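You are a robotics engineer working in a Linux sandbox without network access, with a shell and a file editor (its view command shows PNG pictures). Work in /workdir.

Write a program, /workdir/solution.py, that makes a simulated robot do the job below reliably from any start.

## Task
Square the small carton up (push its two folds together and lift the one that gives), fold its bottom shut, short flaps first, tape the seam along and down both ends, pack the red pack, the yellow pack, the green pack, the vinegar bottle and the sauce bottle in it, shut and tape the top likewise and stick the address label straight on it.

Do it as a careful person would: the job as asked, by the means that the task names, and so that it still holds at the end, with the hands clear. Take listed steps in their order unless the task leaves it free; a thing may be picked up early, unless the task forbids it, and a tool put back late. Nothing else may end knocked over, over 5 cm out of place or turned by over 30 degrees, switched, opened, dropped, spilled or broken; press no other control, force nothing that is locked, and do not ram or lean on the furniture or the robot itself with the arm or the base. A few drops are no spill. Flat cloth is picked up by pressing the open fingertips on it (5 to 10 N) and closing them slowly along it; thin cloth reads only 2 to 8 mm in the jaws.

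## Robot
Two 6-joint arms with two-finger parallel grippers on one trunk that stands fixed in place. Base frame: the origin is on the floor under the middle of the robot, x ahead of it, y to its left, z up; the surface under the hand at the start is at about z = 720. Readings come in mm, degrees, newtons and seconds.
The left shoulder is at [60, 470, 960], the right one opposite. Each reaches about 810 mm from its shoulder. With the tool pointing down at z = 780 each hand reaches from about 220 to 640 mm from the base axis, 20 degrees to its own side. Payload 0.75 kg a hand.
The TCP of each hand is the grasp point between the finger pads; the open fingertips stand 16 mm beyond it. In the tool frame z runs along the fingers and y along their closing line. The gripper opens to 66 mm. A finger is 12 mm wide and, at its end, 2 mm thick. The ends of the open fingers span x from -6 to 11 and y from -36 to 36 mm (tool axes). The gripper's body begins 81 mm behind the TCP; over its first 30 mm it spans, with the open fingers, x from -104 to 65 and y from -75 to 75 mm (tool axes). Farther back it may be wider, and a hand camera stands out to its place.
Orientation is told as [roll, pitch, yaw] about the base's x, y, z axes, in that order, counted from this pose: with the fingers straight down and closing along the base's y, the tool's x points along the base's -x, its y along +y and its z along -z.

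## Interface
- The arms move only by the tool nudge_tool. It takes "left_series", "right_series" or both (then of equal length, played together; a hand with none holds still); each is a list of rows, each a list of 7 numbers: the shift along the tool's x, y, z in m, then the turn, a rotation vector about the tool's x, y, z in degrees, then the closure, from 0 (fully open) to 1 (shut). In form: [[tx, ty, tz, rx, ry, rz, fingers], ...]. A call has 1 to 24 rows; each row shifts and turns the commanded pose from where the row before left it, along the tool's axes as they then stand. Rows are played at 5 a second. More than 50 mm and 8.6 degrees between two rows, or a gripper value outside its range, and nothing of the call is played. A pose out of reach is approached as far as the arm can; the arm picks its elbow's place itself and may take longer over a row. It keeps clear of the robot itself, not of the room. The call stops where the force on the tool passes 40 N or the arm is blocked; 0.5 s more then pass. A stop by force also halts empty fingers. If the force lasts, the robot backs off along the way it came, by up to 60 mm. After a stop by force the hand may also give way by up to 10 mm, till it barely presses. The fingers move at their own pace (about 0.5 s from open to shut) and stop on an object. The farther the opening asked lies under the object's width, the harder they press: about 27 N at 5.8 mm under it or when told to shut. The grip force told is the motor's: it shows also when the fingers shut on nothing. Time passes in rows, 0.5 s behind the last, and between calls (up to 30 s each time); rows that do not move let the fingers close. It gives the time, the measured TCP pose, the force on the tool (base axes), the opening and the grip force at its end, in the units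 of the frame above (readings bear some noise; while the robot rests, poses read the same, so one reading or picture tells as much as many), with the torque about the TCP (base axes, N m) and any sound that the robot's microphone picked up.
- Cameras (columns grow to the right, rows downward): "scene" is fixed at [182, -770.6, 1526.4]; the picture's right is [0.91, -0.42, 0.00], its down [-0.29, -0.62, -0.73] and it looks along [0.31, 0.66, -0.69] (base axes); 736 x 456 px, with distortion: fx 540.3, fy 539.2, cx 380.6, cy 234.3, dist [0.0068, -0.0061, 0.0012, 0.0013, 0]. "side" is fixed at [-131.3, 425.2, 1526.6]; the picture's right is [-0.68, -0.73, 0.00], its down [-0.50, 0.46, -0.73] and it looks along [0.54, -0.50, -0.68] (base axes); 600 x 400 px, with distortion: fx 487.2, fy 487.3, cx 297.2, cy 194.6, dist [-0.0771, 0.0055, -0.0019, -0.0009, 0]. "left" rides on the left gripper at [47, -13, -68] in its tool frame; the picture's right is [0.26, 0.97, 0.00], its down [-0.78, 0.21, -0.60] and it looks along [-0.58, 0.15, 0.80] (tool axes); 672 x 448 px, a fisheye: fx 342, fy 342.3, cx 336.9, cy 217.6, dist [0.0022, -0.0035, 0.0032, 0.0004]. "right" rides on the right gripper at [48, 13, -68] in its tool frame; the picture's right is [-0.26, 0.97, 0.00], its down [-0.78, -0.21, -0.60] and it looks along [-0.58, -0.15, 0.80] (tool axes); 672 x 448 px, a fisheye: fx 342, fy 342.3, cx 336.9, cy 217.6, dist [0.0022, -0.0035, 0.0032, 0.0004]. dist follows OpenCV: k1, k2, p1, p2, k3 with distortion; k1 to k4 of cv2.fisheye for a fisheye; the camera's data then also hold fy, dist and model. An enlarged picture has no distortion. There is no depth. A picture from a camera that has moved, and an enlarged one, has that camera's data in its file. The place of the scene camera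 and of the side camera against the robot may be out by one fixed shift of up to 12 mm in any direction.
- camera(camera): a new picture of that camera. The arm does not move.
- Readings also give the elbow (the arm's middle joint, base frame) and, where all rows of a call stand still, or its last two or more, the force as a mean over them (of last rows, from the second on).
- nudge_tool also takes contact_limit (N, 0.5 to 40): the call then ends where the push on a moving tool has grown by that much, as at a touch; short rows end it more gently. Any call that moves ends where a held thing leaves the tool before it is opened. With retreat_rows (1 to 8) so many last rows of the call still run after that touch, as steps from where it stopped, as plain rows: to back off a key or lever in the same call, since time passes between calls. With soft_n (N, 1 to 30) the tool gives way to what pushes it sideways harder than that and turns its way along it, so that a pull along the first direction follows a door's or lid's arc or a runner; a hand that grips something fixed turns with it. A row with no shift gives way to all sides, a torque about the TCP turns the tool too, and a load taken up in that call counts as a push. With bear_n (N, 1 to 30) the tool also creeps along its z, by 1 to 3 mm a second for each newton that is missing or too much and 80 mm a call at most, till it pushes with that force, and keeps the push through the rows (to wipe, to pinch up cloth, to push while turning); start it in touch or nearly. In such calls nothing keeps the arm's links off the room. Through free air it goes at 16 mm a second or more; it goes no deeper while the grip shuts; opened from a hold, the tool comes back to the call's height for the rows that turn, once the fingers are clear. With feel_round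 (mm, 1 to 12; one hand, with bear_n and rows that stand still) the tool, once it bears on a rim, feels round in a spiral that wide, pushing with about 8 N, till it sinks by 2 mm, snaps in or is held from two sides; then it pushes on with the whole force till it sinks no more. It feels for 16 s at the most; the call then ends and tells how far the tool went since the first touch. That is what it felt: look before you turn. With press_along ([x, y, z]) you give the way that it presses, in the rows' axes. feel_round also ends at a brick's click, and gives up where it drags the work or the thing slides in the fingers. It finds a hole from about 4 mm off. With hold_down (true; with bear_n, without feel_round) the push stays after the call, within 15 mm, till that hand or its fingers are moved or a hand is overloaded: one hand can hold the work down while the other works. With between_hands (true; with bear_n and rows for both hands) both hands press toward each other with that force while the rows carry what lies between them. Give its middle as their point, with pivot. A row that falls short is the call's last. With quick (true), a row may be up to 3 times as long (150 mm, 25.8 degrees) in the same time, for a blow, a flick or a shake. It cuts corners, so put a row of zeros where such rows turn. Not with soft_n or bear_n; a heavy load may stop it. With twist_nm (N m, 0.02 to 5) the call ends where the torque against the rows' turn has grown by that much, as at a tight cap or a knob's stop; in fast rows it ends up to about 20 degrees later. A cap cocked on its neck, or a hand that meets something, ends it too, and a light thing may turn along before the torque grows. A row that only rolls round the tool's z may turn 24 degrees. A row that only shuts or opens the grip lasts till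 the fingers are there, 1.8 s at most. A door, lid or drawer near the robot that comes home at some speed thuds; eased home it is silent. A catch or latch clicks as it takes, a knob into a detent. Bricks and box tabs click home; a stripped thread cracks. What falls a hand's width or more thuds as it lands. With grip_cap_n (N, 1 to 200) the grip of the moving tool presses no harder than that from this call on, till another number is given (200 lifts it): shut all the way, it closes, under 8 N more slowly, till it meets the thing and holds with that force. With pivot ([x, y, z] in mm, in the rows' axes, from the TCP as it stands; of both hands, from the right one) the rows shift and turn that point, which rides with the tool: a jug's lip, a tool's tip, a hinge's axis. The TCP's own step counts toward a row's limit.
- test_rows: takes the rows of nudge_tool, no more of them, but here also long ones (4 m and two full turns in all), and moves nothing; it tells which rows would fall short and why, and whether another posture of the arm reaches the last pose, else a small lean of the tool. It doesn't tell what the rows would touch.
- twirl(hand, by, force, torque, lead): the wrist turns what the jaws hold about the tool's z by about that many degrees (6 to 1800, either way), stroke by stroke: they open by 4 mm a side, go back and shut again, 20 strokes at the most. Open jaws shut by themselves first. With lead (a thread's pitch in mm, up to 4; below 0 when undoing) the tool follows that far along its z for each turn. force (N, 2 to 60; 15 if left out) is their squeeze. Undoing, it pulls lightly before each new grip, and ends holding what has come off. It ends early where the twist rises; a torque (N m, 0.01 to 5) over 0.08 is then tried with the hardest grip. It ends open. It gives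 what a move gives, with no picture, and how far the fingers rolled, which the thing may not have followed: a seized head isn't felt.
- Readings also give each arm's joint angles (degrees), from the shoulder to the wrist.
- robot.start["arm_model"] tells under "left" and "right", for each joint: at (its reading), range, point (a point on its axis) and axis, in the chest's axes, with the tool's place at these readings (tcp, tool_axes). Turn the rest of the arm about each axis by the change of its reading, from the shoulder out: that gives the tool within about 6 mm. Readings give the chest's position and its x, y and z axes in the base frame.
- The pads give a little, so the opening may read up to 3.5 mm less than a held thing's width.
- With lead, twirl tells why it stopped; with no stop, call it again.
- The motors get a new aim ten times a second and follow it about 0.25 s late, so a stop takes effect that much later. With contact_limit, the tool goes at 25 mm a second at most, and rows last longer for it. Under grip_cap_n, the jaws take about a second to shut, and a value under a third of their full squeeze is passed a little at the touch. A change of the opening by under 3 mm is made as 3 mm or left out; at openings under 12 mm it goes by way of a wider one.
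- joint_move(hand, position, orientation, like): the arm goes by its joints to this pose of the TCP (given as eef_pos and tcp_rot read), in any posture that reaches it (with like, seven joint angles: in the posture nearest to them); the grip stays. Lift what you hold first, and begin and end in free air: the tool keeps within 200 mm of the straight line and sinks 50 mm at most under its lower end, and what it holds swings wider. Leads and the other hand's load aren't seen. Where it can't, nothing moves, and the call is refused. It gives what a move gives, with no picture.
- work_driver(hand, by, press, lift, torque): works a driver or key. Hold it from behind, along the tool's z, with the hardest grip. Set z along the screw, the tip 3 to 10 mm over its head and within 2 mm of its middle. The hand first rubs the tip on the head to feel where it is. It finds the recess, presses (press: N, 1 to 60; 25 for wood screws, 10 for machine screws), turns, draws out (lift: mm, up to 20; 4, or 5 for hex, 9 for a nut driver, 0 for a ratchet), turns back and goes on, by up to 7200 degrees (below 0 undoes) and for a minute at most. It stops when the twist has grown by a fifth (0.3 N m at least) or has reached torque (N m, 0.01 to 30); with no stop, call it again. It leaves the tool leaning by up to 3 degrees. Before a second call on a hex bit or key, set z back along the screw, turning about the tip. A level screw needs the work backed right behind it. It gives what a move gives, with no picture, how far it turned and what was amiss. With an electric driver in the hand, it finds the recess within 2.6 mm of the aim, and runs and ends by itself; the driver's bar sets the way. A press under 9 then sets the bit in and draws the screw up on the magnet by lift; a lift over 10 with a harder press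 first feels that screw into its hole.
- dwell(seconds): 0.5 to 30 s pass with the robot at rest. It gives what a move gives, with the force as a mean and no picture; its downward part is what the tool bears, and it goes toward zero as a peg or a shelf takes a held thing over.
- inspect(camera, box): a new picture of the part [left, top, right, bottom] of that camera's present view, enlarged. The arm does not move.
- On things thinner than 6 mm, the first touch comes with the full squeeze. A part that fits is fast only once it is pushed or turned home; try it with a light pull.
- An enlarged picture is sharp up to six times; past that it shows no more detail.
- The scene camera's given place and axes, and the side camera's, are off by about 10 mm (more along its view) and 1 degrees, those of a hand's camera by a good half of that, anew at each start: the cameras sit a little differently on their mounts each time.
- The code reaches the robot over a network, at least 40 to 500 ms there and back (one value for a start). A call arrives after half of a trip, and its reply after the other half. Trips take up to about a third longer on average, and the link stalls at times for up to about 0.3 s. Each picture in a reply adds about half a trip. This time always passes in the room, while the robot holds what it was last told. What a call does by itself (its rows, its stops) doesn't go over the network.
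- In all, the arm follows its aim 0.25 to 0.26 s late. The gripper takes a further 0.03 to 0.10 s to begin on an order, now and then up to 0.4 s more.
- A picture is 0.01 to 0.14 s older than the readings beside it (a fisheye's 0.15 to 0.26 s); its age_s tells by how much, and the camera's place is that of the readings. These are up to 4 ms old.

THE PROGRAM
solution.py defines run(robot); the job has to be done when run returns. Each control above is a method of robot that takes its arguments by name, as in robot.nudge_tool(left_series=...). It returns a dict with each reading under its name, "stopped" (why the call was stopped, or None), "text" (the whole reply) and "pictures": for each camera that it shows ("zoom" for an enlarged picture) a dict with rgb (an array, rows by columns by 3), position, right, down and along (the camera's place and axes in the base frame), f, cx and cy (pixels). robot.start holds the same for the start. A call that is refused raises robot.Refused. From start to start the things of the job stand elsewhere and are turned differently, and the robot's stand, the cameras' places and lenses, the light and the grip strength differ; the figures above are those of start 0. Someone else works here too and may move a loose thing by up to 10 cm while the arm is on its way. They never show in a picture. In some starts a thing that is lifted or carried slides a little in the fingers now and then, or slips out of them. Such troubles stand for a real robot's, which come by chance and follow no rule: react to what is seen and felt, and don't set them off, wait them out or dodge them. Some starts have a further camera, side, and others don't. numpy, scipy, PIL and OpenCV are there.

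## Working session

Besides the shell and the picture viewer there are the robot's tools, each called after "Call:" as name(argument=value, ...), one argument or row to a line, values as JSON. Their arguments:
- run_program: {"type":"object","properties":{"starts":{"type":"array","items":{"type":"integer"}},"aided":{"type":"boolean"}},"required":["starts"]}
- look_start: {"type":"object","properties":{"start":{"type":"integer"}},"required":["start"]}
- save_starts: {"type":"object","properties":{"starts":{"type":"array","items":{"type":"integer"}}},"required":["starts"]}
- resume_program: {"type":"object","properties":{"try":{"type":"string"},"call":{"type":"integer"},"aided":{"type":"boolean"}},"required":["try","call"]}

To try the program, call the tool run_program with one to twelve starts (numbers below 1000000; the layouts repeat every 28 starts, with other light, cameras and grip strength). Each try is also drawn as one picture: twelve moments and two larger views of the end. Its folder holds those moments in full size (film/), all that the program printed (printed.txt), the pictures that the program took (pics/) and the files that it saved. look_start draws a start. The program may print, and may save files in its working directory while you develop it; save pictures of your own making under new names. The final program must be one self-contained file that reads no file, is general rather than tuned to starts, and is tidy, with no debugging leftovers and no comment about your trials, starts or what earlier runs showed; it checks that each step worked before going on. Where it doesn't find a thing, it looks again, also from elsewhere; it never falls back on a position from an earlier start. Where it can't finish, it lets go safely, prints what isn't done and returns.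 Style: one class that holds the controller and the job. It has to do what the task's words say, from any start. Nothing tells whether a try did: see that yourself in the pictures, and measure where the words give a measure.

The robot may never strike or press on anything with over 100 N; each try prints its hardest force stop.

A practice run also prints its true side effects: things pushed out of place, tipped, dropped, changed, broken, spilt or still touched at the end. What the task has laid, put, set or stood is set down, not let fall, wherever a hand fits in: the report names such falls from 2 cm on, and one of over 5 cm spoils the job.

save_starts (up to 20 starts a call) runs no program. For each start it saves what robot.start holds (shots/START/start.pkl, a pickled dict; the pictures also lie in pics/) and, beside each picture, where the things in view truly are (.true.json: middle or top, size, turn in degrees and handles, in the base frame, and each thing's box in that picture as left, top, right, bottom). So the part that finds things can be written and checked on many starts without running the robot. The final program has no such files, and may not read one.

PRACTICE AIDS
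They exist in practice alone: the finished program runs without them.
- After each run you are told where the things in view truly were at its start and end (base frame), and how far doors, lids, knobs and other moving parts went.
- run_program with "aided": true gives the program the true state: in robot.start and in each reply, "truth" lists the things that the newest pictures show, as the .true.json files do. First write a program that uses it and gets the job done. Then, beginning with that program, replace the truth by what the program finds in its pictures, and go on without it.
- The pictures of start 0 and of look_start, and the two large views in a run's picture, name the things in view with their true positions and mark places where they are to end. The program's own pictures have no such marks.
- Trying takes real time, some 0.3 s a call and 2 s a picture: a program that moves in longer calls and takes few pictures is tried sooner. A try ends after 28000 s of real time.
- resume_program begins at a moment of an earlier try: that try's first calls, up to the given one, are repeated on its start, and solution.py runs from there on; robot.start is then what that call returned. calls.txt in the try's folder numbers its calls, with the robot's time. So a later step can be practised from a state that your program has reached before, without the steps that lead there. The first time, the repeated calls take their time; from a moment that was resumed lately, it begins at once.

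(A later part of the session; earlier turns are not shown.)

Call:
run_program(
  starts=[143,148,153,158,163,177,190,195],
  aided=true,
)

```text
start 143: the program ran to its end; ended at 1608 s after 1052 calls; force stops 0; side effects: none; picture: runs/106_start143/film.png
truly, at the start (base frame, mm): small carton middle [424.0, -32.0, 722.0], turned -83.0 degrees; red pack middle [249.0, 310.0, 782.0], turned -82.0 degrees; small carton inside top [362.0, -39.0, 798.0], turned -83.0 degrees; yellow pack middle [322.0, 324.0, 782.0], turned -79.0 degrees; green pack middle [396.0, 339.0, 782.0], turned -76.0 degrees; vinegar bottle middle [297.0, 222.0, 772.0], turned -79.0 degrees; sauce bottle middle [385.0, 240.0, 772.0], turned -79.0 degrees; address label middle [459.0, -381.0, 795.0], turned -83.0 degrees; small carton front bottom flap middle [318.0, -44.0, 722.0], turned to 0.0 degrees (shut 90.0, open 0.0); small carton left bottom flap middle [318.0, -9.0, 728.0], turned to 0.0 degrees (shut 90.0, open 0.0); small carton back bottom flap middle [336.0, -193.0, 731.0], turned to 0.0 degrees (shut 90.0, open 0.0); small carton left wall middle [420.0, 3.0, 728.0], turned to 2.0 degrees (shut 90.0, open 0.0); small carton back wall middle [441.0, -181.0, 731.0], turned to 178.0 degrees (shut 90.0, open 0.0); small carton right bottom flap middle [344.0, -228.0, 724.0], turned to -0.0 degrees (shut 90.0, open 0.0); sampler tray middle [330.0, 285.0, 727.0], turned -79.0 degrees; small carton right wall middle [446.0, -216.0, 724.0], turned to 2.0 degrees (shut 90.0, open 0.0)
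truly, at the end (base frame, mm): small carton middle [421.0, -92.0, 790.0], turned -39.0 degrees; red pack middle [324.0, -126.0, 783.0], turned -133.0 degrees; small carton inside top [372.0, -151.0, 728.0], turned -39.0 degrees; yellow pack middle [365.0, -159.0, 780.0], turned -129.0 degrees; green pack middle [404.0, -192.0, 783.0], turned 55.0 degrees; vinegar bottle middle [392.0, -100.0, 771.0], turned 61.0 degrees; sauce bottle middle [418.0, -123.0, 769.0], turned -119.0 degrees; address label middle [397.0, -124.0, 860.0], turned 50.0 degrees; small carton back top flap middle [349.0, -182.0, 858.0], turned to 90.1 degrees (shut 90.0, open 0.0); small carton right top flap middle [430.0, -198.0, 854.0], turned to 89.9 degrees (shut 90.0, open 0.0); small carton back wall middle [325.0, -212.0, 790.0], turned to 90.2 degrees (shut 90.0, open 0.0); small carton front top flap middle [397.0, -121.0, 858.0], turned to 90.2 degrees (shut 90.0, open 0.0); small carton left top flap middle [315.0, -105.0, 854.0], turned to 89.9 degrees (shut 90.0, open 0.0); small carton right wall middle [460.0, -222.0, 790.0], turned to 89.8 degrees (shut 90.0, open 0.0); sampler tray middle [330.0, 285.0, 727.0], turned -79.0 degrees; label feeder middle [485.0, -378.0, 757.0], turned -83.0 degrees
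truly, parts that move: small carton front bottom flap turns from 90 (shut) to 0 (open) degrees: 0 at the start, 0 to 90.3 on the way, 90 at the end; small carton left bottom flap turns from 90 (shut) to 0 (open) degrees: 0 at the start, 0 to 98.6 on the way, 89.7 at the end; small carton back bottom flap turns from 90 (shut) to 0 (open) degrees: 0 at the start, 0 to 90.3 on the way, 90 at the end; small carton left wall turns from 90 (shut) to 0 (open) degrees: 2 at the start, 2 to 135 on the way, 89.8 at the end; small carton back wall turns from 90 (shut) to 0 (open) degrees: 178 at the start, 45 to 178 on the way, 90.2 at the end; small carton right bottom flap turns from 90 (shut) to 0 (open) degrees: -0 at the start, -0 to 101.7 on the way, 89.7 at the end; small carton right wall turns from 90 (shut) to 0 (open) degrees: 2 at the start, 2 to 135 on the way, 89.8 at the end; bench scale tare button slides from 0 (shut) to 2 (open) mm: -0 at the start, -0 to -0 on the way, -0 at the end

start 148: the program ran to its end; ended at 1572 s after 1041 calls; force stops 0; side effects: none; picture: runs/106_start148/film.png
truly, at the start (base frame, mm): small carton middle [384.0, -130.0, 722.0], turned -91.0 degrees; red pack middle [413.0, 198.0, 782.0], turned 138.0 degrees; small carton inside top [322.0, -129.0, 798.0], turned -91.0 degrees; yellow pack middle [365.0, 140.0, 782.0], turned 141.0 degrees; green pack middle [318.0, 81.0, 782.0], turned 144.0 degrees; vinegar bottle middle [320.0, 234.0, 772.0], turned 141.0 degrees; sauce bottle middle [263.0, 165.0, 772.0], turned 141.0 degrees; address label middle [387.0, -463.0, 795.0], turned -94.0 degrees; sampler tray middle [334.0, 165.0, 727.0], turned 141.0 degrees; small carton left bottom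 flap middle [282.0, -93.0, 728.0], turned to 0.0 degrees (shut 90.0, open 0.0); small carton left wall middle [385.0, -95.0, 728.0], turned to 2.0 degrees (shut 90.0, open 0.0); small carton front bottom flap middle [278.0, -129.0, 722.0], turned to 0.0 degrees (shut 90.0, open 0.0); small carton back bottom flap middle [276.0, -278.0, 731.0], turned to 0.0 degrees (shut 90.0, open 0.0); small carton back wall middle [383.0, -280.0, 731.0], turned to 178.0 degrees (shut 90.0, open 0.0); small carton left top flap middle [487.0, -96.0, 728.0], turned to 0.0 degrees (shut 90.0, open 0.0); small carton front top flap middle [491.0, -131.0, 722.0], turned to 0.0 degrees (shut 90.0, open 0.0)
truly, at the end (base frame, mm): small carton middle [394.0, -125.0, 790.0], turned -45.0 degrees; red pack middle [299.0, -150.0, 783.0], turned -142.0 degrees; small carton inside top [340.0, -180.0, 728.0], turned -45.0 degrees; yellow pack middle [334.0, -190.0, 780.0], turned -135.0 degrees; green pack middle [369.0, -226.0, 783.0], turned -128.0 degrees; vinegar bottle middle [366.0, -129.0, 771.0], turned 95.0 degrees; sauce bottle middle [395.0, -152.0, 769.0], turned 127.0 degrees; address label middle [321.0, -206.0, 860.0], turned 46.0 degrees; small carton back top flap middle [316.0, -210.0, 858.0], turned to 90.1 degrees (shut 90.0, open 0.0); small carton right top flap middle [393.0, -233.0, 854.0], turned to 89.8 degrees (shut 90.0, open 0.0); small carton front top flap middle [367.0, -152.0, 858.0], turned to 90.1 degrees (shut 90.0, open 0.0); small carton back wall middle [289.0, -237.0, 790.0], turned to 91.5 degrees (shut 90.0, open 0.0); small carton left top flap middle [290.0, -129.0, 854.0], turned to 89.8 degrees (shut 90.0, open 0.0); small carton right wall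 middle [421.0, -260.0, 790.0], turned to 88.5 degrees (shut 90.0, open 0.0); label feeder middle [414.0, -466.0, 757.0], turned -93.0 degrees; bench scale tare button middle [474.0, 429.0, 747.0], slid to -0.0 (shut 0.0, open 2.0)
truly, parts that move: small carton left bottom flap turns from 90 (shut) to 0 (open) degrees: 0 at the start, 0 to 101.5 on the way, 89.7 at the end; small carton left wall turns from 90 (shut) to 0 (open) degrees: 2 at the start, 2 to 135 on the way, 88.5 at the end; small carton front bottom flap turns from 90 (shut) to 0 (open) degrees: 0 at the start, 0 to 90.3 on the way, 90 at the end; small carton back bottom flap turns from 90 (shut) to 0 (open) degrees: 0 at the start, 0 to 90.3 on the way, 90 at the end; small carton back wall turns from 90 (shut) to 0 (open) degrees: 178 at the start, 45 to 178 on the way, 91.5 at the end; small carton left top flap turns from 90 (shut) to 0 (open) degrees: 0 at the start, 0 to 98.7 on the way, 89.8 at the end; small carton front top flap turns from 90 (shut) to 0 (open) degrees: 0 at the start, 0 to 90.3 on the way, 90.1 at the end; bench scale tare button slides from 0 (shut) to 2 (open) mm: -0 at the start, -0 to -0 on the way, -0 at the end

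start 153: the program ran to its end; ended at 1523 s after 1109 calls; force stops 0; side effects: none; picture: runs/106_start153/film.png
truly, at the start (base frame, mm): small carton middle [396.0, 50.0, 722.0], turned -91.0 degrees; red pack middle [400.0, 326.0, 782.0], turned 91.0 degrees; small carton inside top [334.0, 52.0, 798.0], turned -91.0 degrees; yellow pack middle [325.0, 320.0, 782.0], turned 94.0 degrees; green pack middle [250.0, 314.0, 782.0], turned 97.0 degrees; vinegar bottle middle [363.0, 418.0, 772.0], turned 94.0 degrees; sauce bottle middle [273.0, 411.0, 772.0], turned 94.0 degrees; address label middle [442.0, -327.0, 795.0], turned -86.0 degrees; small carton front bottom flap middle [289.0, 53.0, 722.0], turned to 0.0 degrees (shut 90.0, open 0.0); small carton left bottom flap middle [294.0, 88.0, 728.0], turned to 0.0 degrees (shut 90.0, open 0.0); small carton back bottom flap middle [286.0, -97.0, 731.0], turned to 0.0 degrees (shut 90.0, open 0.0); small carton left wall middle [396.0, 85.0, 728.0], turned to 2.0 degrees (shut 90.0, open 0.0); small carton back wall middle [392.0, -100.0, 731.0], turned to 178.0 degrees (shut 90.0, open 0.0); small carton left top flap middle [499.0, 83.0, 728.0], turned to 0.0 degrees (shut 90.0, open 0.0); small carton front top flap middle [502.0, 48.0, 722.0], turned to 0.0 degrees (shut 90.0, open 0.0); small carton back top flap middle [499.0, -102.0, 731.0], turned to 0.0 degrees (shut 90.0, open 0.0)
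truly, at the end (base frame, mm): small carton middle [409.0, -31.0, 790.0], turned -42.0 degrees; red pack middle [310.0, -60.0, 783.0], turned -134.0 degrees; small carton inside top [358.0, -89.0, 728.0], turned -42.0 degrees; yellow pack middle [352.0, -95.0, 780.0], turned -131.0 degrees; green pack middle [391.0, -132.0, 783.0], turned 48.0 degrees; address label middle [383.0, -68.0, 860.0], turned 48.0 degrees; small carton back top flap middle [333.0, -118.0, 858.0], turned to 90.2 degrees (shut 90.0, open 0.0); small carton right top flap middle [413.0, -138.0, 854.0], turned to 89.9 degrees (shut 90.0, open 0.0); small carton back wall middle [308.0, -147.0, 790.0], turned to 90.5 degrees (shut 90.0, open 0.0); sampler tray middle [322.0, 360.0, 727.0], turned 94.0 degrees; label feeder middle [468.0, -325.0, 757.0], turned -86.0 degrees; small carton right wall middle [442.0, -164.0, 790.0], turned to 89.5 degrees (shut 90.0, open 0.0); small carton front top flap middle [384.0, -60.0, 858.0], turned to 90.2 degrees (shut 90.0, open 0.0); small carton left top flap middle [304.0, -40.0, 854.0], turned to 89.9 degrees (shut 90.0, open 0.0); red tape gun middle [502.0, -479.0, 749.0], turned 11.0 degrees; small carton back bottom flap middle [333.0, -118.0, 722.0], turned to 90.0 degrees (shut 90.0, open 0.0)
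truly, parts that move: small carton front bottom flap turns from 90 (shut) to 0 (open) degrees: 0 at the start, -1.5 to 90.3 on the way, 90 at the end; small carton left bottom flap turns from 90 (shut) to 0 (open) degrees: 0 at the start, 0 to 98.6 on the way, 89.7 at the end; small carton back bottom flap turns from 90 (shut) to 0 (open) degrees: 0 at the start, -1.8 to 90.3 on the way, 90 at the end; small carton left wall turns from 90 (shut) to 0 (open) degrees: 2 at the start, 2 to 135 on the way, 89.5 at the end; small carton back wall turns from 90 (shut) to 0 (open) degrees: 178 at the start, 45 to 178 on the way, 90.5 at the end; small carton left top flap turns from 90 (shut) to 0 (open) degrees: 0 at the start, 0 to 98.9 on the way, 89.9 at the end; small carton front top flap turns from 90 (shut) to 0 (open) degrees: 0 at the start, 0 to 90.4 on the way, 90.2 at the end; small carton back top flap turns from 90 (shut) to 0 (open) degrees: 0 at the start, 0 to 90.3 on the way, 90.2 at the end

start 158: the program ran to its end; ended at 1473 s after 1048 calls; force stops 0; side effects: none; picture: runs/106_start158/film.png
truly, at the start (base frame, mm): small carton middle [450.0, -36.0, 722.0], turned -85.0 degrees; red pack middle [563.0, 187.0, 782.0], turned 36.0 degrees; small carton inside top [388.0, -42.0, 798.0], turned -85.0 degrees; yellow pack middle [515.0, 245.0, 782.0], turned 39.0 degrees; green pack middle [467.0, 303.0, 782.0], turned 42.0 degrees; vinegar bottle middle [617.0, 270.0, 772.0], turned 39.0 degrees; sauce bottle middle [560.0, 340.0, 772.0], turned 39.0 degrees; address label middle [471.0, -416.0, 795.0], turned -91.0 degrees; small carton front bottom flap middle [344.0, -45.0, 722.0], turned to 0.0 degrees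 (shut 90.0, open 0.0); small carton back bottom flap middle [356.0, -195.0, 731.0], turned to 0.0 degrees (shut 90.0, open 0.0); small carton left bottom flap middle [345.0, -10.0, 728.0], turned to 0.0 degrees (shut 90.0, open 0.0); small carton right bottom flap middle [363.0, -229.0, 724.0], turned to -0.0 degrees (shut 90.0, open 0.0); small carton back wall middle [462.0, -186.0, 731.0], turned to 178.0 degrees (shut 90.0, open 0.0); small carton left wall middle [447.0, -1.0, 728.0], turned to 2.0 degrees (shut 90.0, open 0.0); small carton right wall middle [465.0, -221.0, 724.0], turned to 2.0 degrees (shut 90.0, open 0.0); sampler tray middle [546.0, 270.0, 727.0], turned 39.0 degrees
truly, at the end (base frame, mm): small carton middle [432.0, -110.0, 790.0], turned -42.0 degrees; red pack middle [342.0, -127.0, 783.0], turned -114.0 degrees; small carton inside top [381.0, -168.0, 728.0], turned -42.0 degrees; yellow pack middle [371.0, -176.0, 780.0], turned 48.0 degrees; green pack middle [414.0, -213.0, 783.0], turned 52.0 degrees; vinegar bottle middle [402.0, -114.0, 769.0], turned -121.0 degrees; sauce bottle middle [426.0, -141.0, 769.0], turned -179.0 degrees; address label middle [406.0, -146.0, 860.0], turned 49.0 degrees; small carton back top flap middle [356.0, -197.0, 858.0], turned to 90.2 degrees (shut 90.0, open 0.0); small carton right top flap middle [436.0, -217.0, 854.0], turned to 89.9 degrees (shut 90.0, open 0.0); small carton back wall middle [330.0, -226.0, 790.0], turned to 90.3 degrees (shut 90.0, open 0.0); small carton front top flap middle [407.0, -139.0, 858.0], turned to 90.2 degrees (shut 90.0, open 0.0); small carton left top flap middle [326.0, -119.0, 854.0], turned to 89.9 degrees (shut 90.0, open 0.0); small carton right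 wall middle [465.0, -242.0, 790.0], turned to 89.7 degrees (shut 90.0, open 0.0); label feeder middle [497.0, -417.0, 757.0], turned -91.0 degrees; small carton left wall middle [297.0, -94.0, 790.0], turned to 89.7 degrees (shut 90.0, open 0.0)
truly, parts that move: small carton front bottom flap turns from 90 (shut) to 0 (open) degrees: 0 at the start, 0 to 90.3 on the way, 90 at the end; small carton back bottom flap turns from 90 (shut) to 0 (open) degrees: 0 at the start, 0 to 90.3 on the way, 90 at the end; small carton left bottom flap turns from 90 (shut) to 0 (open) degrees: 0 at the start, 0 to 100.4 on the way, 89.7 at the end; small carton right bottom flap turns from 90 (shut) to 0 (open) degrees: -0 at the start, -0 to 99 on the way, 89.7 at the end; small carton back wall turns from 90 (shut) to 0 (open) degrees: 178 at the start, 45 to 178 on the way, 90.3 at the end; small carton left wall turns from 90 (shut) to 0 (open) degrees: 2 at the start, 2 to 135 on the way, 89.7 at the end; small carton right wall turns from 90 (shut) to 0 (open) degrees: 2 at the start, 2 to 135 on the way, 89.7 at the end; bench scale tare button slides from 0 (shut) to 2 (open) mm: -0 at the start, -0 to -0 on the way, -0 at the end

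start 163: the program ran to its end; ended at 1602 s after 1124 calls; force stops 0; side effects: post label is still touched; picture: runs/106_start163/film.png
truly, at the start (base frame, mm): small carton middle [455.0, -133.0, 722.0], turned -79.0 degrees; red pack middle [561.0, 103.0, 782.0], turned 77.0 degrees; small carton inside top [394.0, -145.0, 798.0], turned -79.0 degrees; yellow pack middle [487.0, 116.0, 782.0], turned 80.0 degrees; green pack middle [414.0, 129.0, 782.0], turned 83.0 degrees; vinegar bottle middle [548.0, 202.0, 772.0], turned 80.0 degrees; sauce bottle middle [460.0, 217.0, 772.0], turned 80.0 degrees; address label middle [453.0, -472.0, 795.0], turned -95.0 degrees; small carton left bottom flap middle [347.0, -119.0, 728.0], turned to 0.0 degrees (shut 90.0, open 0.0); small carton front bottom flap middle [350.0, -154.0, 722.0], turned to 0.0 degrees (shut 90.0, open 0.0); sampler tray middle [494.0, 155.0, 727.0], turned 80.0 degrees; small carton left wall middle [448.0, -99.0, 728.0], turned to 2.0 degrees (shut 90.0, open 0.0); small carton back bottom flap middle [379.0, -301.0, 731.0], turned to 0.0 degrees (shut 90.0, open 0.0); small carton back wall middle [484.0, -280.0, 731.0], turned to 178.0 degrees (shut 90.0, open 0.0); small carton right bottom flap middle [390.0, -335.0, 724.0], turned to -0.0 degrees (shut 90.0, open 0.0); small carton left top flap middle [548.0, -79.0, 728.0], turned to 0.0 degrees (shut 90.0, open 0.0)
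truly, at the end (base frame, mm): small carton middle [428.0, -108.0, 790.0], turned -40.0 degrees; red pack middle [330.0, -145.0, 783.0], turned 47.0 degrees; small carton inside top [378.0, -167.0, 728.0], turned -40.0 degrees; yellow pack middle [369.0, -179.0, 780.0], turned 52.0 degrees; green pack middle [410.0, -216.0, 783.0], turned 54.0 degrees; vinegar bottle middle [397.0, -117.0, 769.0], turned -136.0 degrees; sauce bottle middle [428.0, -138.0, 769.0], turned 42.0 degrees; address label middle [424.0, -511.0, 1019.0], turned 141.0 degrees; label feeder middle [478.0, -474.0, 757.0], turned -94.0 degrees; red tape gun middle [559.0, -618.0, 749.0], turned 11.0 degrees; small carton right top flap middle [436.0, -217.0, 854.0], turned to 90.0 degrees (shut 90.0, open 0.0); small carton back top flap middle [357.0, -200.0, 858.0], turned to 90.2 degrees (shut 90.0, open 0.0); small carton right wall middle [466.0, -240.0, 790.0], turned to 88.0 degrees (shut 90.0, open 0.0); small carton back wall middle [333.0, -229.0, 790.0], turned to 92.0 degrees (shut 90.0, open 0.0); bench scale tare button middle [574.0, 429.0, 747.0], slid to -0.0 (shut 0.0, open 2.0); bench scale power button middle [574.0, 458.0, 747.0], slid to -0.0 (shut 0.0, open 2.0)
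truly, parts that move: small carton left bottom flap turns from 90 (shut) to 0 (open) degrees: 0 at the start, 0 to 99 on the way, 89.7 at the end; small carton front bottom flap turns from 90 (shut) to 0 (open) degrees: 0 at the start, 0 to 90.3 on the way, 90 at the end; small carton left wall turns from 90 (shut) to 0 (open) degrees: 2 at the start, 2 to 135 on the way, 88 at the end; small carton back bottom flap turns from 90 (shut) to 0 (open) degrees: 0 at the start, 0 to 90.3 on the way, 90 at the end; small carton back wall turns from 90 (shut) to 0 (open) degrees: 178 at the start, 45 to 178 on the way, 92 at the end; small carton right bottom flap turns from 90 (shut) to 0 (open) degrees: -0 at the start, -0 to 99.6 on the way, 89.7 at the end; small carton left top flap turns from 90 (shut) to 0 (open) degrees: 0 at the start, 0 to 98.7 on the way, 90 at the end; bench scale tare button slides from 0 (shut) to 2 (open) mm: -0 at the start, -0 to -0 on the way, -0 at the end

start 177: the program ran to its end; ended at 881 s after 473 calls; force stops 0; side effects: none; picture: runs/106_start177/film.png
truly, at the start (base frame, mm): small carton middle [423.0, 68.0, 722.0], turned -89.0 degrees; red pack middle [397.0, 273.0, 782.0], turned 20.0 degrees; small carton inside top [361.0, 67.0, 798.0], turned -89.0 degrees; yellow pack middle [368.0, 342.0, 782.0], turned 23.0 degrees; green pack middle [339.0, 412.0, 782.0], turned 26.0 degrees; vinegar bottle middle [473.0, 337.0, 772.0], turned 23.0 degrees; sauce bottle middle [439.0, 420.0, 772.0], turned 23.0 degrees; address label middle [457.0, -312.0, 795.0], turned -85.0 degrees; small carton back bottom flap middle [319.0, -84.0, 731.0], turned to 0.0 degrees (shut 90.0, open 0.0);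 small carton front bottom flap middle [317.0, 66.0, 722.0], turned to 0.0 degrees (shut 90.0, open 0.0); small carton left bottom flap middle [320.0, 101.0, 728.0], turned to 0.0 degrees (shut 90.0, open 0.0); small carton right bottom flap middle [324.0, -119.0, 724.0], turned to -0.0 degrees (shut 90.0, open 0.0); sampler tray middle [405.0, 358.0, 727.0], turned 23.0 degrees; small carton back wall middle [426.0, -82.0, 731.0], turned to 178.0 degrees (shut 90.0, open 0.0); small carton left wall middle [422.0, 103.0, 728.0], turned to 2.0 degrees (shut 90.0, open 0.0); small carton right wall middle [426.0, -117.0, 724.0], turned to 2.0 degrees (shut 90.0, open 0.0)
truly, at the end (base frame, mm): small carton middle [414.0, -12.0, 790.0], turned -35.0 degrees; red pack middle [397.0, 273.0, 782.0], turned 20.0 degrees; small carton inside top [370.0, -75.0, 728.0], turned -35.0 degrees; yellow pack middle [368.0, 342.0, 782.0], turned 23.0 degrees; green pack middle [339.0, 412.0, 782.0], turned 26.0 degrees; vinegar bottle middle [473.0, 337.0, 772.0], turned 23.0 degrees; sauce bottle middle [439.0, 420.0, 772.0], turned 23.0 degrees; address label middle [457.0, -312.0, 795.0], turned -85.0 degrees; small carton back top flap middle [326.0, -138.0, 896.0], turned to 0.6 degrees (shut 90.0, open 0.0); small carton right top flap middle [461.0, -139.0, 892.0], turned to 0.0 degrees (shut 90.0, open 0.0); small carton back wall middle [326.0, -138.0, 790.0], turned to 90.1 degrees (shut 90.0, open 0.0); sampler tray middle [405.0, 358.0, 727.0], turned 23.0 degrees; label feeder middle [483.0, -310.0, 757.0], turned -85.0 degrees; small carton left top flap middle [278.0, -11.0, 892.0], turned to 0.0 degrees (shut 90.0, open 0.0); small carton right wall middle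 [461.0, -139.0, 790.0], turned to 89.9 degrees (shut 90.0, open 0.0); small carton front top flap middle [413.0, -13.0, 896.0], turned to 1.4 degrees (shut 90.0, open 0.0)
truly, parts that move: small carton back bottom flap turns from 90 (shut) to 0 (open) degrees: 0 at the start, 0 to 90.3 on the way, 90.2 at the end; small carton front bottom flap turns from 90 (shut) to 0 (open) degrees: 0 at the start, 0 to 90.3 on the way, 90.1 at the end; small carton left bottom flap turns from 90 (shut) to 0 (open) degrees: 0 at the start, 0 to 99.3 on the way, 89.8 at the end; small carton right bottom flap turns from 90 (shut) to 0 (open) degrees: -0 at the start, -0 to 102.6 on the way, 89.8 at the end; small carton back wall turns from 90 (shut) to 0 (open) degrees: 178 at the start, 45 to 178 on the way, 90.1 at the end; small carton left wall turns from 90 (shut) to 0 (open) degrees: 2 at the start, 2 to 135 on the way, 89.9 at the end; small carton right wall turns from 90 (shut) to 0 (open) degrees: 2 at the start, 2 to 135 on the way, 89.9 at the end; small carton back top flap turns from 90 (shut) to 0 (open) degrees: 0 at the start, 0 to 3.1 on the way, 0.6 at the end

start 190: the program ran to its end; ended at 1515 s after 1024 calls; force stops 0; side effects: none; picture: runs/106_start190/film.png
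truly, at the start (base frame, mm): small carton middle [410.0, -148.0, 722.0], turned -77.0 degrees; red pack middle [357.0, 122.0, 782.0], turned -26.0 degrees; small carton inside top [350.0, -161.0, 798.0], turned -77.0 degrees; yellow pack middle [386.0, 191.0, 782.0], turned -23.0 degrees; green pack middle [416.0, 260.0, 782.0], turned -20.0 degrees; vinegar bottle middle [456.0, 112.0, 772.0], turned -23.0 degrees; sauce bottle middle [491.0, 195.0, 772.0], turned -23.0 degrees; address label middle [519.0, -478.0, 795.0], turned -82.0 degrees; small carton left bottom flap middle [302.0, -136.0, 728.0], turned to 0.0 degrees (shut 90.0, open 0.0); small carton front bottom flap middle [306.0, -171.0, 722.0], turned to 0.0 degrees (shut 90.0, open 0.0); small carton left wall middle [402.0, -113.0, 728.0], turned to 2.0 degrees (shut 90.0, open 0.0); small carton back bottom flap middle [340.0, -317.0, 731.0], turned to 0.0 degrees (shut 90.0, open 0.0); small carton back wall middle [443.0, -294.0, 731.0], turned to 178.0 degrees (shut 90.0, open 0.0); small carton left top flap middle [502.0, -91.0, 728.0], turned to 0.0 degrees (shut 90.0, open 0.0); small carton front top flap middle [514.0, -124.0, 722.0], turned to 0.0 degrees (shut 90.0, open 0.0); small carton right bottom flap middle [351.0, -351.0, 724.0], turned to -0.0 degrees (shut 90.0, open 0.0)
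truly, at the end (base frame, mm): small carton middle [425.0, -89.0, 790.0], turned -41.0 degrees; red pack middle [326.0, -119.0, 783.0], turned 45.0 degrees; small carton inside top [375.0, -147.0, 728.0], turned -41.0 degrees; yellow pack middle [366.0, -154.0, 780.0], turned -131.0 degrees; green pack middle [404.0, -190.0, 783.0], turned 56.0 degrees; vinegar bottle middle [394.0, -96.0, 769.0], turned -98.0 degrees; sauce bottle middle [424.0, -118.0, 769.0], turned 25.0 degrees; address label middle [402.0, -124.0, 860.0], turned 48.0 degrees; small carton back top flap middle [350.0, -176.0, 858.0], turned to 90.2 degrees (shut 90.0, open 0.0); small carton right top flap middle [430.0, -196.0, 854.0], turned to 89.9 degrees (shut 90.0, open 0.0); small carton back wall middle [324.0, -205.0, 790.0], turned to 90.3 degrees (shut 90.0, open 0.0); small carton front top flap middle [400.0, -118.0, 858.0], turned to 90.2 degrees (shut 90.0, open 0.0); small carton left top flap middle [320.0, -98.0, 854.0], turned to 89.9 degrees (shut 90.0, open 0.0); small carton right wall middle [459.0, -221.0, 790.0], turned to 89.7 degrees (shut 90.0, open 0.0); small carton back bottom flap middle [350.0, -176.0, 722.0], turned to 90.0 degrees (shut 90.0, open 0.0); small carton left wall middle [291.0, -73.0, 790.0], turned to 89.7 degrees (shut 90.0, open 0.0)
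truly, parts that move: small carton left bottom flap turns from 90 (shut) to 0 (open) degrees: 0 at the start, 0 to 99.9 on the way, 89.7 at the end; small carton front bottom flap turns from 90 (shut) to 0 (open) degrees: 0 at the start, 0 to 90.3 on the way, 90 at the end; small carton left wall turns from 90 (shut) to 0 (open) degrees: 2 at the start, 2 to 135 on the way, 89.7 at the end; small carton back bottom flap turns from 90 (shut) to 0 (open) degrees: 0 at the start, 0 to 90.4 on the way, 90 at the end; small carton back wall turns from 90 (shut) to 0 (open) degrees: 178 at the start, 45 to 178 on the way, 90.3 at the end; small carton left top flap turns from 90 (shut) to 0 (open) degrees: 0 at the start, 0 to 99.8 on the way, 89.9 at the end; small carton front top flap turns from 90 (shut) to 0 (open) degrees: 0 at the start, 0 to 90.3 on the way, 90.2 at the end; small carton right bottom flap turns from 90 (shut) to 0 (open) degrees: -0 at the start, -0 to 99 on the way, 89.7 at the end

start 195: the program ran to its end; ended at 1629 s after 1155 calls; force stops 0; side effects: post label is still touched; picture: runs/106_start195/film.png
truly, at the start (base frame, mm): small carton middle [478.0, -26.0, 722.0], turned -84.0 degrees; red pack middle [640.0, 321.0, 782.0], turned 126.0 degrees; small carton inside top [416.0, -33.0, 798.0], turned -84.0 degrees; yellow pack middle [582.0, 274.0, 782.0], turned 129.0 degrees; green pack middle [523.0, 227.0, 782.0], turned 132.0 degrees; vinegar bottle middle [557.0, 376.0, 772.0], turned 129.0 degrees; sauce bottle middle [487.0, 319.0, 772.0], turned 129.0 degrees; address label middle [528.0, -366.0, 795.0], turned -102.0 degrees; small carton left bottom flap middle [372.0, -3.0, 728.0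], turned to 0.0 degrees (shut 90.0, open 0.0); small carton front bottom flap middle [372.0, -38.0, 722.0], turned to 0.0 degrees (shut 90.0, open 0.0); small carton back bottom flap middle [389.0, -187.0, 731.0], turned to 0.0 degrees (shut 90.0, open 0.0); small carton left wall middle [474.0, 9.0, 728.0], turned to 2.0 degrees (shut 90.0, open 0.0); sampler tray middle [557.0, 305.0, 727.0], turned 129.0 degrees; small carton right bottom flap middle [397.0, -221.0, 724.0], turned to -0.0 degrees (shut 90.0, open 0.0); small carton back wall middle [495.0, -175.0, 731.0], turned to 178.0 degrees (shut 90.0, open 0.0); small carton right wall middle [499.0, -210.0, 724.0], turned to 2.0 degrees (shut 90.0, open 0.0)
truly, at the end (base frame, mm): small carton middle [479.0, -81.0, 790.0], turned -44.0 degrees; red pack middle [377.0, -113.0, 783.0], turned -138.0 degrees; small carton inside top [426.0, -136.0, 728.0], turned -44.0 degrees; yellow pack middle [419.0, -149.0, 780.0], turned -134.0 degrees; green pack middle [453.0, -185.0, 783.0], turned -131.0 degrees; vinegar bottle middle [445.0, -91.0, 769.0], turned 87.0 degrees; sauce bottle middle [473.0, -115.0, 769.0], turned 87.0 degrees; address label middle [503.0, -402.0, 1021.0], turned -71.0 degrees; label feeder middle [554.0, -371.0, 757.0], turned -102.0 degrees; small carton right top flap middle [480.0, -189.0, 854.0], turned to 90.0 degrees (shut 90.0, open 0.0); red tape gun middle [599.0, -530.0, 749.0], turned 9.0 degrees; small carton right wall middle [508.0, -215.0, 790.0], turned to 88.6 degrees (shut 90.0, open 0.0); small carton back top flap middle [402.0, -167.0, 858.0], turned to 90.1 degrees (shut 90.0, open 0.0); small carton back wall middle [375.0, -194.0, 790.0], turned to 91.4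 degrees (shut 90.0, open 0.0); small carton front top flap middle [452.0, -108.0, 858.0], turned to 90.3 degrees (shut 90.0, open 0.0); small carton left top flap middle [374.0, -86.0, 854.0], turned to 90.0 degrees (shut 90.0, open 0.0)
truly, parts that move: small carton left bottom flap turns from 90 (shut) to 0 (open) degrees: 0 at the start, 0 to 98.6 on the way, 89.7 at the end; small carton front bottom flap turns from 90 (shut) to 0 (open) degrees: 0 at the start, -0.4 to 90.3 on the way, 90 at the end; small carton back bottom flap turns from 90 (shut) to 0 (open) degrees: 0 at the start, -0.8 to 90.3 on the way, 90 at the end; small carton left wall turns from 90 (shut) to 0 (open) degrees: 2 at the start, 2 to 135 on the way, 88.6 at the end; small carton right bottom flap turns from 90 (shut) to 0 (open) degrees: -0 at the start, -0 to 102 on the way, 89.7 at the end; small carton back wall turns from 90 (shut) to 0 (open) degrees: 178 at the start, 45 to 178 on the way, 91.4 at the end; small carton right wall turns from 90 (shut) to 0 (open) degrees: 2 at the start, 2 to 135 on the way, 88.6 at the end; bench scale tare button slides from 0 (shut) to 2 (open) mm: -0 at the start, -0 to -0 on the way, -0 at the end
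```

```bash
cd /workdir; cp -r src /tmp/src_106; for s in 143 148 153 158 163 177 190 195; do echo "### $s"; grep -n -i -E "trouble|STOP|SHORT |MISS|GIVEN|FAILED|while|Error|taped|silence|stuck|^label|packed|at call" runs/106_start$s/log.txt | grep -v -E "^[0-9]+:      " | cut -c1-150; done
```

```text
### 143
133:silence 41
147:taped [1. 1. 1.]
198:   packed red pack 488 0.45 [  0.2 -14.1  -1. ] true [-48.8  -9.9  -6.4] 0
224:   packed yellow pack 559 0.39 [0.6 1.8 0.1] true [  3.3 -11.4  -9.7] 0
250:   packed green pack 637 0.21 [ 0.5 13.1  0.3] true [54.8 -9.4 -6.7] 0
272:   packed vinegar bottle 717 0.00 [-0.  0.  0.] true [-12.5  50.2 -18.5] 7
298:   packed sauce bottle 785 0.00 [ 0.4 -0.9 -0.9] true [ 22.2  49.2 -19.3] 1
360:silence 43
373:taped [1. 1. 1.]
376:label (0, 1, 20, 16, 44)
385:stuck 0.68 [-0.4 -3.  -3.3] -0.3
### 148
123:silence 61
137:taped [1. 1. 1.]
190:   packed red pack 473 0.43 [ -1.3 -13.5  -0.1] true [-49.2  -7.8  -5.6] 0
215:   packed yellow pack 553 0.41 [0.5 2.8 0.1] true [  3.9 -13.9  -8.7] 0
221:   at call 564 in confirm < hover < pick < bring_in_reach < pack < <lambda>
222:Trouble in packing the green pack: the green pack has been moved
246:   packed green pack 652 0.29 [ 0.2 15.5  0. ] true [ 54.5 -12.2  -4.7] 0
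263:   packed vinegar bottle 719 0.00 [-0.  0.  0.] true [-15.4  50.8 -16.7] 7
278:   packed sauce bottle 763 0.17 [-1.2 -2.   0.3] true [ 21.6  54.3 -18.8] 0
341:silence 60
355:taped [1. 1. 1.]
358:label (-20, 1, 22, 13, 55)
367:stuck 0.71 [-1.8 -2.4 -2.4] 0.2
### 153
115:silence 60
130:taped [1. 1. 1.]
192:   packed red pack 476 0.32 [  0.7 -13.7  -0.4] true [-50.5  -8.5  -5. ] 0
229:   packed yellow pack 588 0.32 [ 0.5  0.8 -0.1] true [ 2.9 -9.7 -8.5] 0
261:   packed green pack 697 0.21 [ 1.2 16.4  0.1] true [ 56.7 -12.7  -5.4] 0
286:   packed vinegar bottle 781 0.00 [0. 0. 0.] true [-11.7  52.4 -17.4] 7
310:   packed sauce bottle 855 0.00 [0. 0. 0.] true [ 22.9  50.2 -16.6] 4
372:silence 60
387:taped [1. 1. 1.]
390:label (0, 1, 33, 16, 44)
399:stuck 0.62 [-2.7 -2.1 -5.4] -0.2
### 158
124:silence 60
140:taped [1. 1. 1.]
190:   packed red pack 473 0.39 [ -2.  -16.8  -0.2] true [-51.9  -7.   -9.6] 0
213:   packed yellow pack 547 0.38 [ 1.2 -3.1 -0.1] true [ -1.7 -19.5 -12.5] 0
233:   packed green pack 625 0.20 [-0.1 14.5  0.2] true [ 52.6 -14.7  -9.6] 0
258:   packed vinegar bottle 707 0.11 [0.  1.9 0.1] true [-17.6  47.4 -23.4] 0
278:   packed sauce bottle 785 0.00 [ 2.4 -4.1 -2.4] true [ 17.6  43.3 -23.3] 0
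340:silence 44
356:taped [1. 1. 1.]
359:label (0, 1, 30, 16, 44)
368:stuck 0.71 [-3.3 -2.9 -3.9] 0.3
### 163
152:silence 60
166:taped [1. 1. 1.]
215:   packed red pack 548 0.44 [ -0.2 -13.8  -0.5] true [-53.3 -11.2  -4.7] 0
239:   packed yellow pack 629 0.38 [-0.4 -0.9  0.1] true [ -2.8 -10.4  -7. ] 0
264:   packed green pack 704 0.16 [ 0.1 12.2  0.1] true [ 51.2 -12.3  -3.4] 0
289:   packed vinegar bottle 787 0.00 [ 0. -0.  0.] true [-17.1  45.6 -15.1] 7
314:   packed sauce bottle 869 0.00 [0. 0. 0.] true [ 17.6  48.9 -16.8] 0
376:silence 60
389:taped [1. 1. 1.]
392:label (0, 1, 25, 16, 44)
408:    self.swing(stop, opening=opening if stop is stops[-1] else None)
426:   at call 1077 in _answer < call < g < leap < swing < travel < lay_label < stick_label
427:Trouble in sticking the label on: it found no way there; nothing moved
428:   SHORT 1078 right hand out of reach, approached as far as the arm can row 3 (row 3: joint 4 at its end (1 is at the shoulder); short by 4.0 mm a
429:While letting go: a move ended early (out of reach)
432:   MISS label [1092, 1095] 0.15 at [ 457 -470  793] -94 moved [-2.4 -0.2  0.2] -0.3 err [  66.4   41.3 -135.5] -82.5
433:   MISS label [1092, 1095, 1098] 0.15 at [ 460 -469  792] -95 moved [ 0.4  0.5 -0.5] -0.5 err [ -57.8   71.  -174.2] 20.3
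434:   MISS label [1095, 1098, 1101] 0.15 at [ 457 -470  793] -94 moved [-2.8 -0.1  0.4] -0.0 err [  33.    42.4 -227.3] -54.2
435:   at call 1101 in look_for < stick_label
436:Trouble in sticking the label on: the label is not to be seen
438:   MISS label [1114, 1117] 0.15 at [ 458 -470  792] -95 moved [-2.2  0.  -0.2] -0.5 err [  67.6   42.5 -137.9] -82.7
439:   MISS label [1114, 1117, 1120] 0.15 at [ 460 -469  791] -95 moved [ 0.3  0.6 -1. ] -0.6 err [ -56.9   71.  -174.7] 20.2
440:   MISS label [1117, 1120, 1123] 0.15 at [ 457 -470  792] -94 moved [-2.4 -0.1 -0.1] -0.2 err [  33.4   41.4 -226.8] -55.4
441:   at call 1123 in look_for < stick_label
442:GIVEN UP sticking the label on the label is not to be seen
443:FAILED sticking the label on
### 177
134:silence 44
150:taped [1. 1. 1.]
175:   SHORT 402 left hand out of reach, approached as far as the arm can row 3 (row 3: the arm would meet the robot's body; short by 6.0 mm and 0.0 d
176:   at call 402 in drive < follow < move < carry < shift_box < stand_box < <lambda>
177:Trouble in turning the carton upright: a move ended early (out of reach)
179:   MISS box [413, 414] 0.14 at [378 -59 799] -36 moved [-36.   25.1  -4.2] 43.5 err [-35.7 -47.2  83.9] -1.4 sh 0 [-1 -4  2  1 90 90 90 90] | btf:
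180:   MISS box [414, 417, 418] 0.11 at [357 -96 789] -34 moved [-57.8 -11.5 -14.2] 45.6 err [-15.3 -21.7  -1.1] 0.8 sh 0 [-1 -4  2  1 90 90 90 90] | 
181:   MISS box [418, 421, 422] 0.10 at [249  11 791] -36 moved [-165.1   95.3  -12.4] 44.3 err [-121.2   84.1    0.6] -0.5 sh 0 [-1 -4  2  1 90 90 90
182:   MISS box [422, 425, 426] 0.11 at [235  62 787] -123 moved [-179.4  146.2  -15.7] -43.0 err [-116.1   33.3   -2.7] -87.9 sh 0 [-1 -4  2  1 90 90
183:Trouble in turning the carton upright: the box is not to be seen
184:   MISS box [434, 435] 0.14 at [379 -54 797] -39 moved [-35.4  30.2  -5.8] 41.0 err [-35.1 -42.   82.3] -3.9 sh 0 [-1 -4  2  1 90 90 90 90] | btf:
185:   MISS box [435, 438, 439] 0.11 at [356 -95 789] -34 moved [-58.6 -11.  -14.4] 45.6 err [-16.1 -21.2  -1.4] 0.8 sh 0 [-1 -4  2  1 90 90 90 90] | 
186:   MISS box [439, 442, 443] 0.10 at [251  12 791] -36 moved [-163.1   95.9  -12.5] 43.5 err [-118.4   84.1    0.6] -1.3 sh 0 [-1 -4  2  1 90 90 90
187:   MISS box [443, 446, 447] 0.12 at [236  62 788] -123 moved [-178.5  146.6  -15.1] -43.4 err [-115.4   33.3   -2. ] -88.2 sh 0 [-1 -4  2  1 90 90
188:Trouble in turning the carton upright: the box is not to be seen
189:   MISS box [455, 456] 0.15 at [378 -59 798] -37 moved [-35.9  25.6  -4.9] 43.2 err [-35.5 -46.6  83.2] -1.7 sh 0 [-1 -4  2  1 90 90 90 90] | btf:
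190:   MISS box [456, 459, 460] 0.11 at [357 -96 789] -34 moved [-57.2 -12.2 -14.4] 45.9 err [-15.  -22.3  -1.4] 1.1 sh 0 [-1 -4  2  1 90 90 90 90] | 
191:   MISS box [460, 463, 464] 0.10 at [251  11 791] -36 moved [-163.1   95.2  -12.4] 43.8 err [-118.6   83.6    0.7] -1.1 sh 0 [-1 -4  2  1 90 90 90
192:   MISS box [464, 467, 468] 0.11 at [235  62 788] -123 moved [-178.9  146.5  -15.2] -43.3 err [-115.8   33.3   -2.1] -88.1 sh 0 [-1 -4  2  1 90 90
193:Trouble in turning the carton upright: the box is not to be seen
194:FAILED turning the carton upright
### 190
125:silence 43
141:taped [1. 1. 1.]
192:   packed red pack 461 0.36 [ -0.5 -14.2  -0.9] true [-50.7  -4.5  -9.1] 0
218:   packed yellow pack 541 0.32 [-0.6 -0.  -0.1] true [  1.1  -5.6 -12.1] 0
242:   packed green pack 623 0.15 [-0.7 10.   0.4] true [53.1 -3.7 -9.2] 0
265:   packed vinegar bottle 693 0.00 [-0.  0.  0.] true [-16.5  49.8 -23. ] 0
290:   packed sauce bottle 765 0.00 [ 0. -0.  0.] true [ 20.7  53.9 -22.8] 0
352:silence 43
366:taped [1. 1. 1.]
369:label (0, 1, 25, 16, 44)
378:stuck 0.63 [-0.3 -4.9 -6.1] -0.8
### 195
134:silence 45
151:taped [1. 1. 1.]
213:   packed red pack 529 0.40 [  0.6 -15.3  -0.7] true [-50.8 -17.7  -8.4] 0
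248:   packed yellow pack 641 0.40 [0.6 1.5 0.1] true [  3.4 -18.6 -11.2] 0
284:   packed green pack 751 0.17 [ 0.3 13.   0.1] true [ 52.7 -21.4  -8. ] 0
308:   packed vinegar bottle 831 0.00 [-0.  0.  0.] true [-17.2  41.5 -21.7] 0
333:   packed sauce bottle 908 0.00 [-0. -0.  0.] true [ 20.   42.8 -21.7] 0
396:silence 61
409:taped [1. 1. 1.]
412:label (0, -1, 20, 16, 32)
416:   SHORT 1110 right hand out of reach, approached as far as the arm can row 11 (row 11: the arm would meet the other arm; short by 14.0 mm and 3.0
417:   at call 1110 in drive < swing < travel < lay_label < stick_label
418:Trouble in sticking the label on: a move ended early (out of reach)
420:   MISS label [1124, 1127] 0.12 at [ 533 -360  799] -101 moved [ 1.3  1.5 -0. ] -0.0 err [  65.7   47.8 -129.5] -89.4
421:   MISS label [1124, 1127, 1130] 0.16 at [ 555 -365  799] -100 moved [23.8 -3.6  0.5] 1.4 err [  -5.7   33.6 -184.9] 10.0
422:   MISS label [1127, 1130, 1133] 0.13 at [ 532 -361  798] -101 moved [ 0.5  0.7 -0.5] 0.7 err [  28.    44.  -221.9] -28.7
423:   at call 1133 in look_for < stick_label
424:Trouble in sticking the label on: the label is not to be seen
426:   MISS label [1146, 1149] 0.12 at [ 533 -360  799] -102 moved [1.5 1.6 0.2] -0.3 err [  66.    47.8 -129.2] -89.6
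427:   MISS label [1146, 1149, 1152] 0.14 at [ 534 -360  798] -101 moved [ 2.1  1.9 -0.3] 0.1 err [ -27.5   36.2 -182.7] 8.7
428:   MISS label [1149, 1152, 1155] 0.15 at [ 533 -360  798] -101 moved [ 1.6  1.6 -0.6] 0.2 err [  30.1   41.9 -223. ] -30.2
429:   at call 1155 in look_for < stick_label
430:GIVEN UP sticking the label on the label is not to be seen
431:FAILED sticking the label on
```

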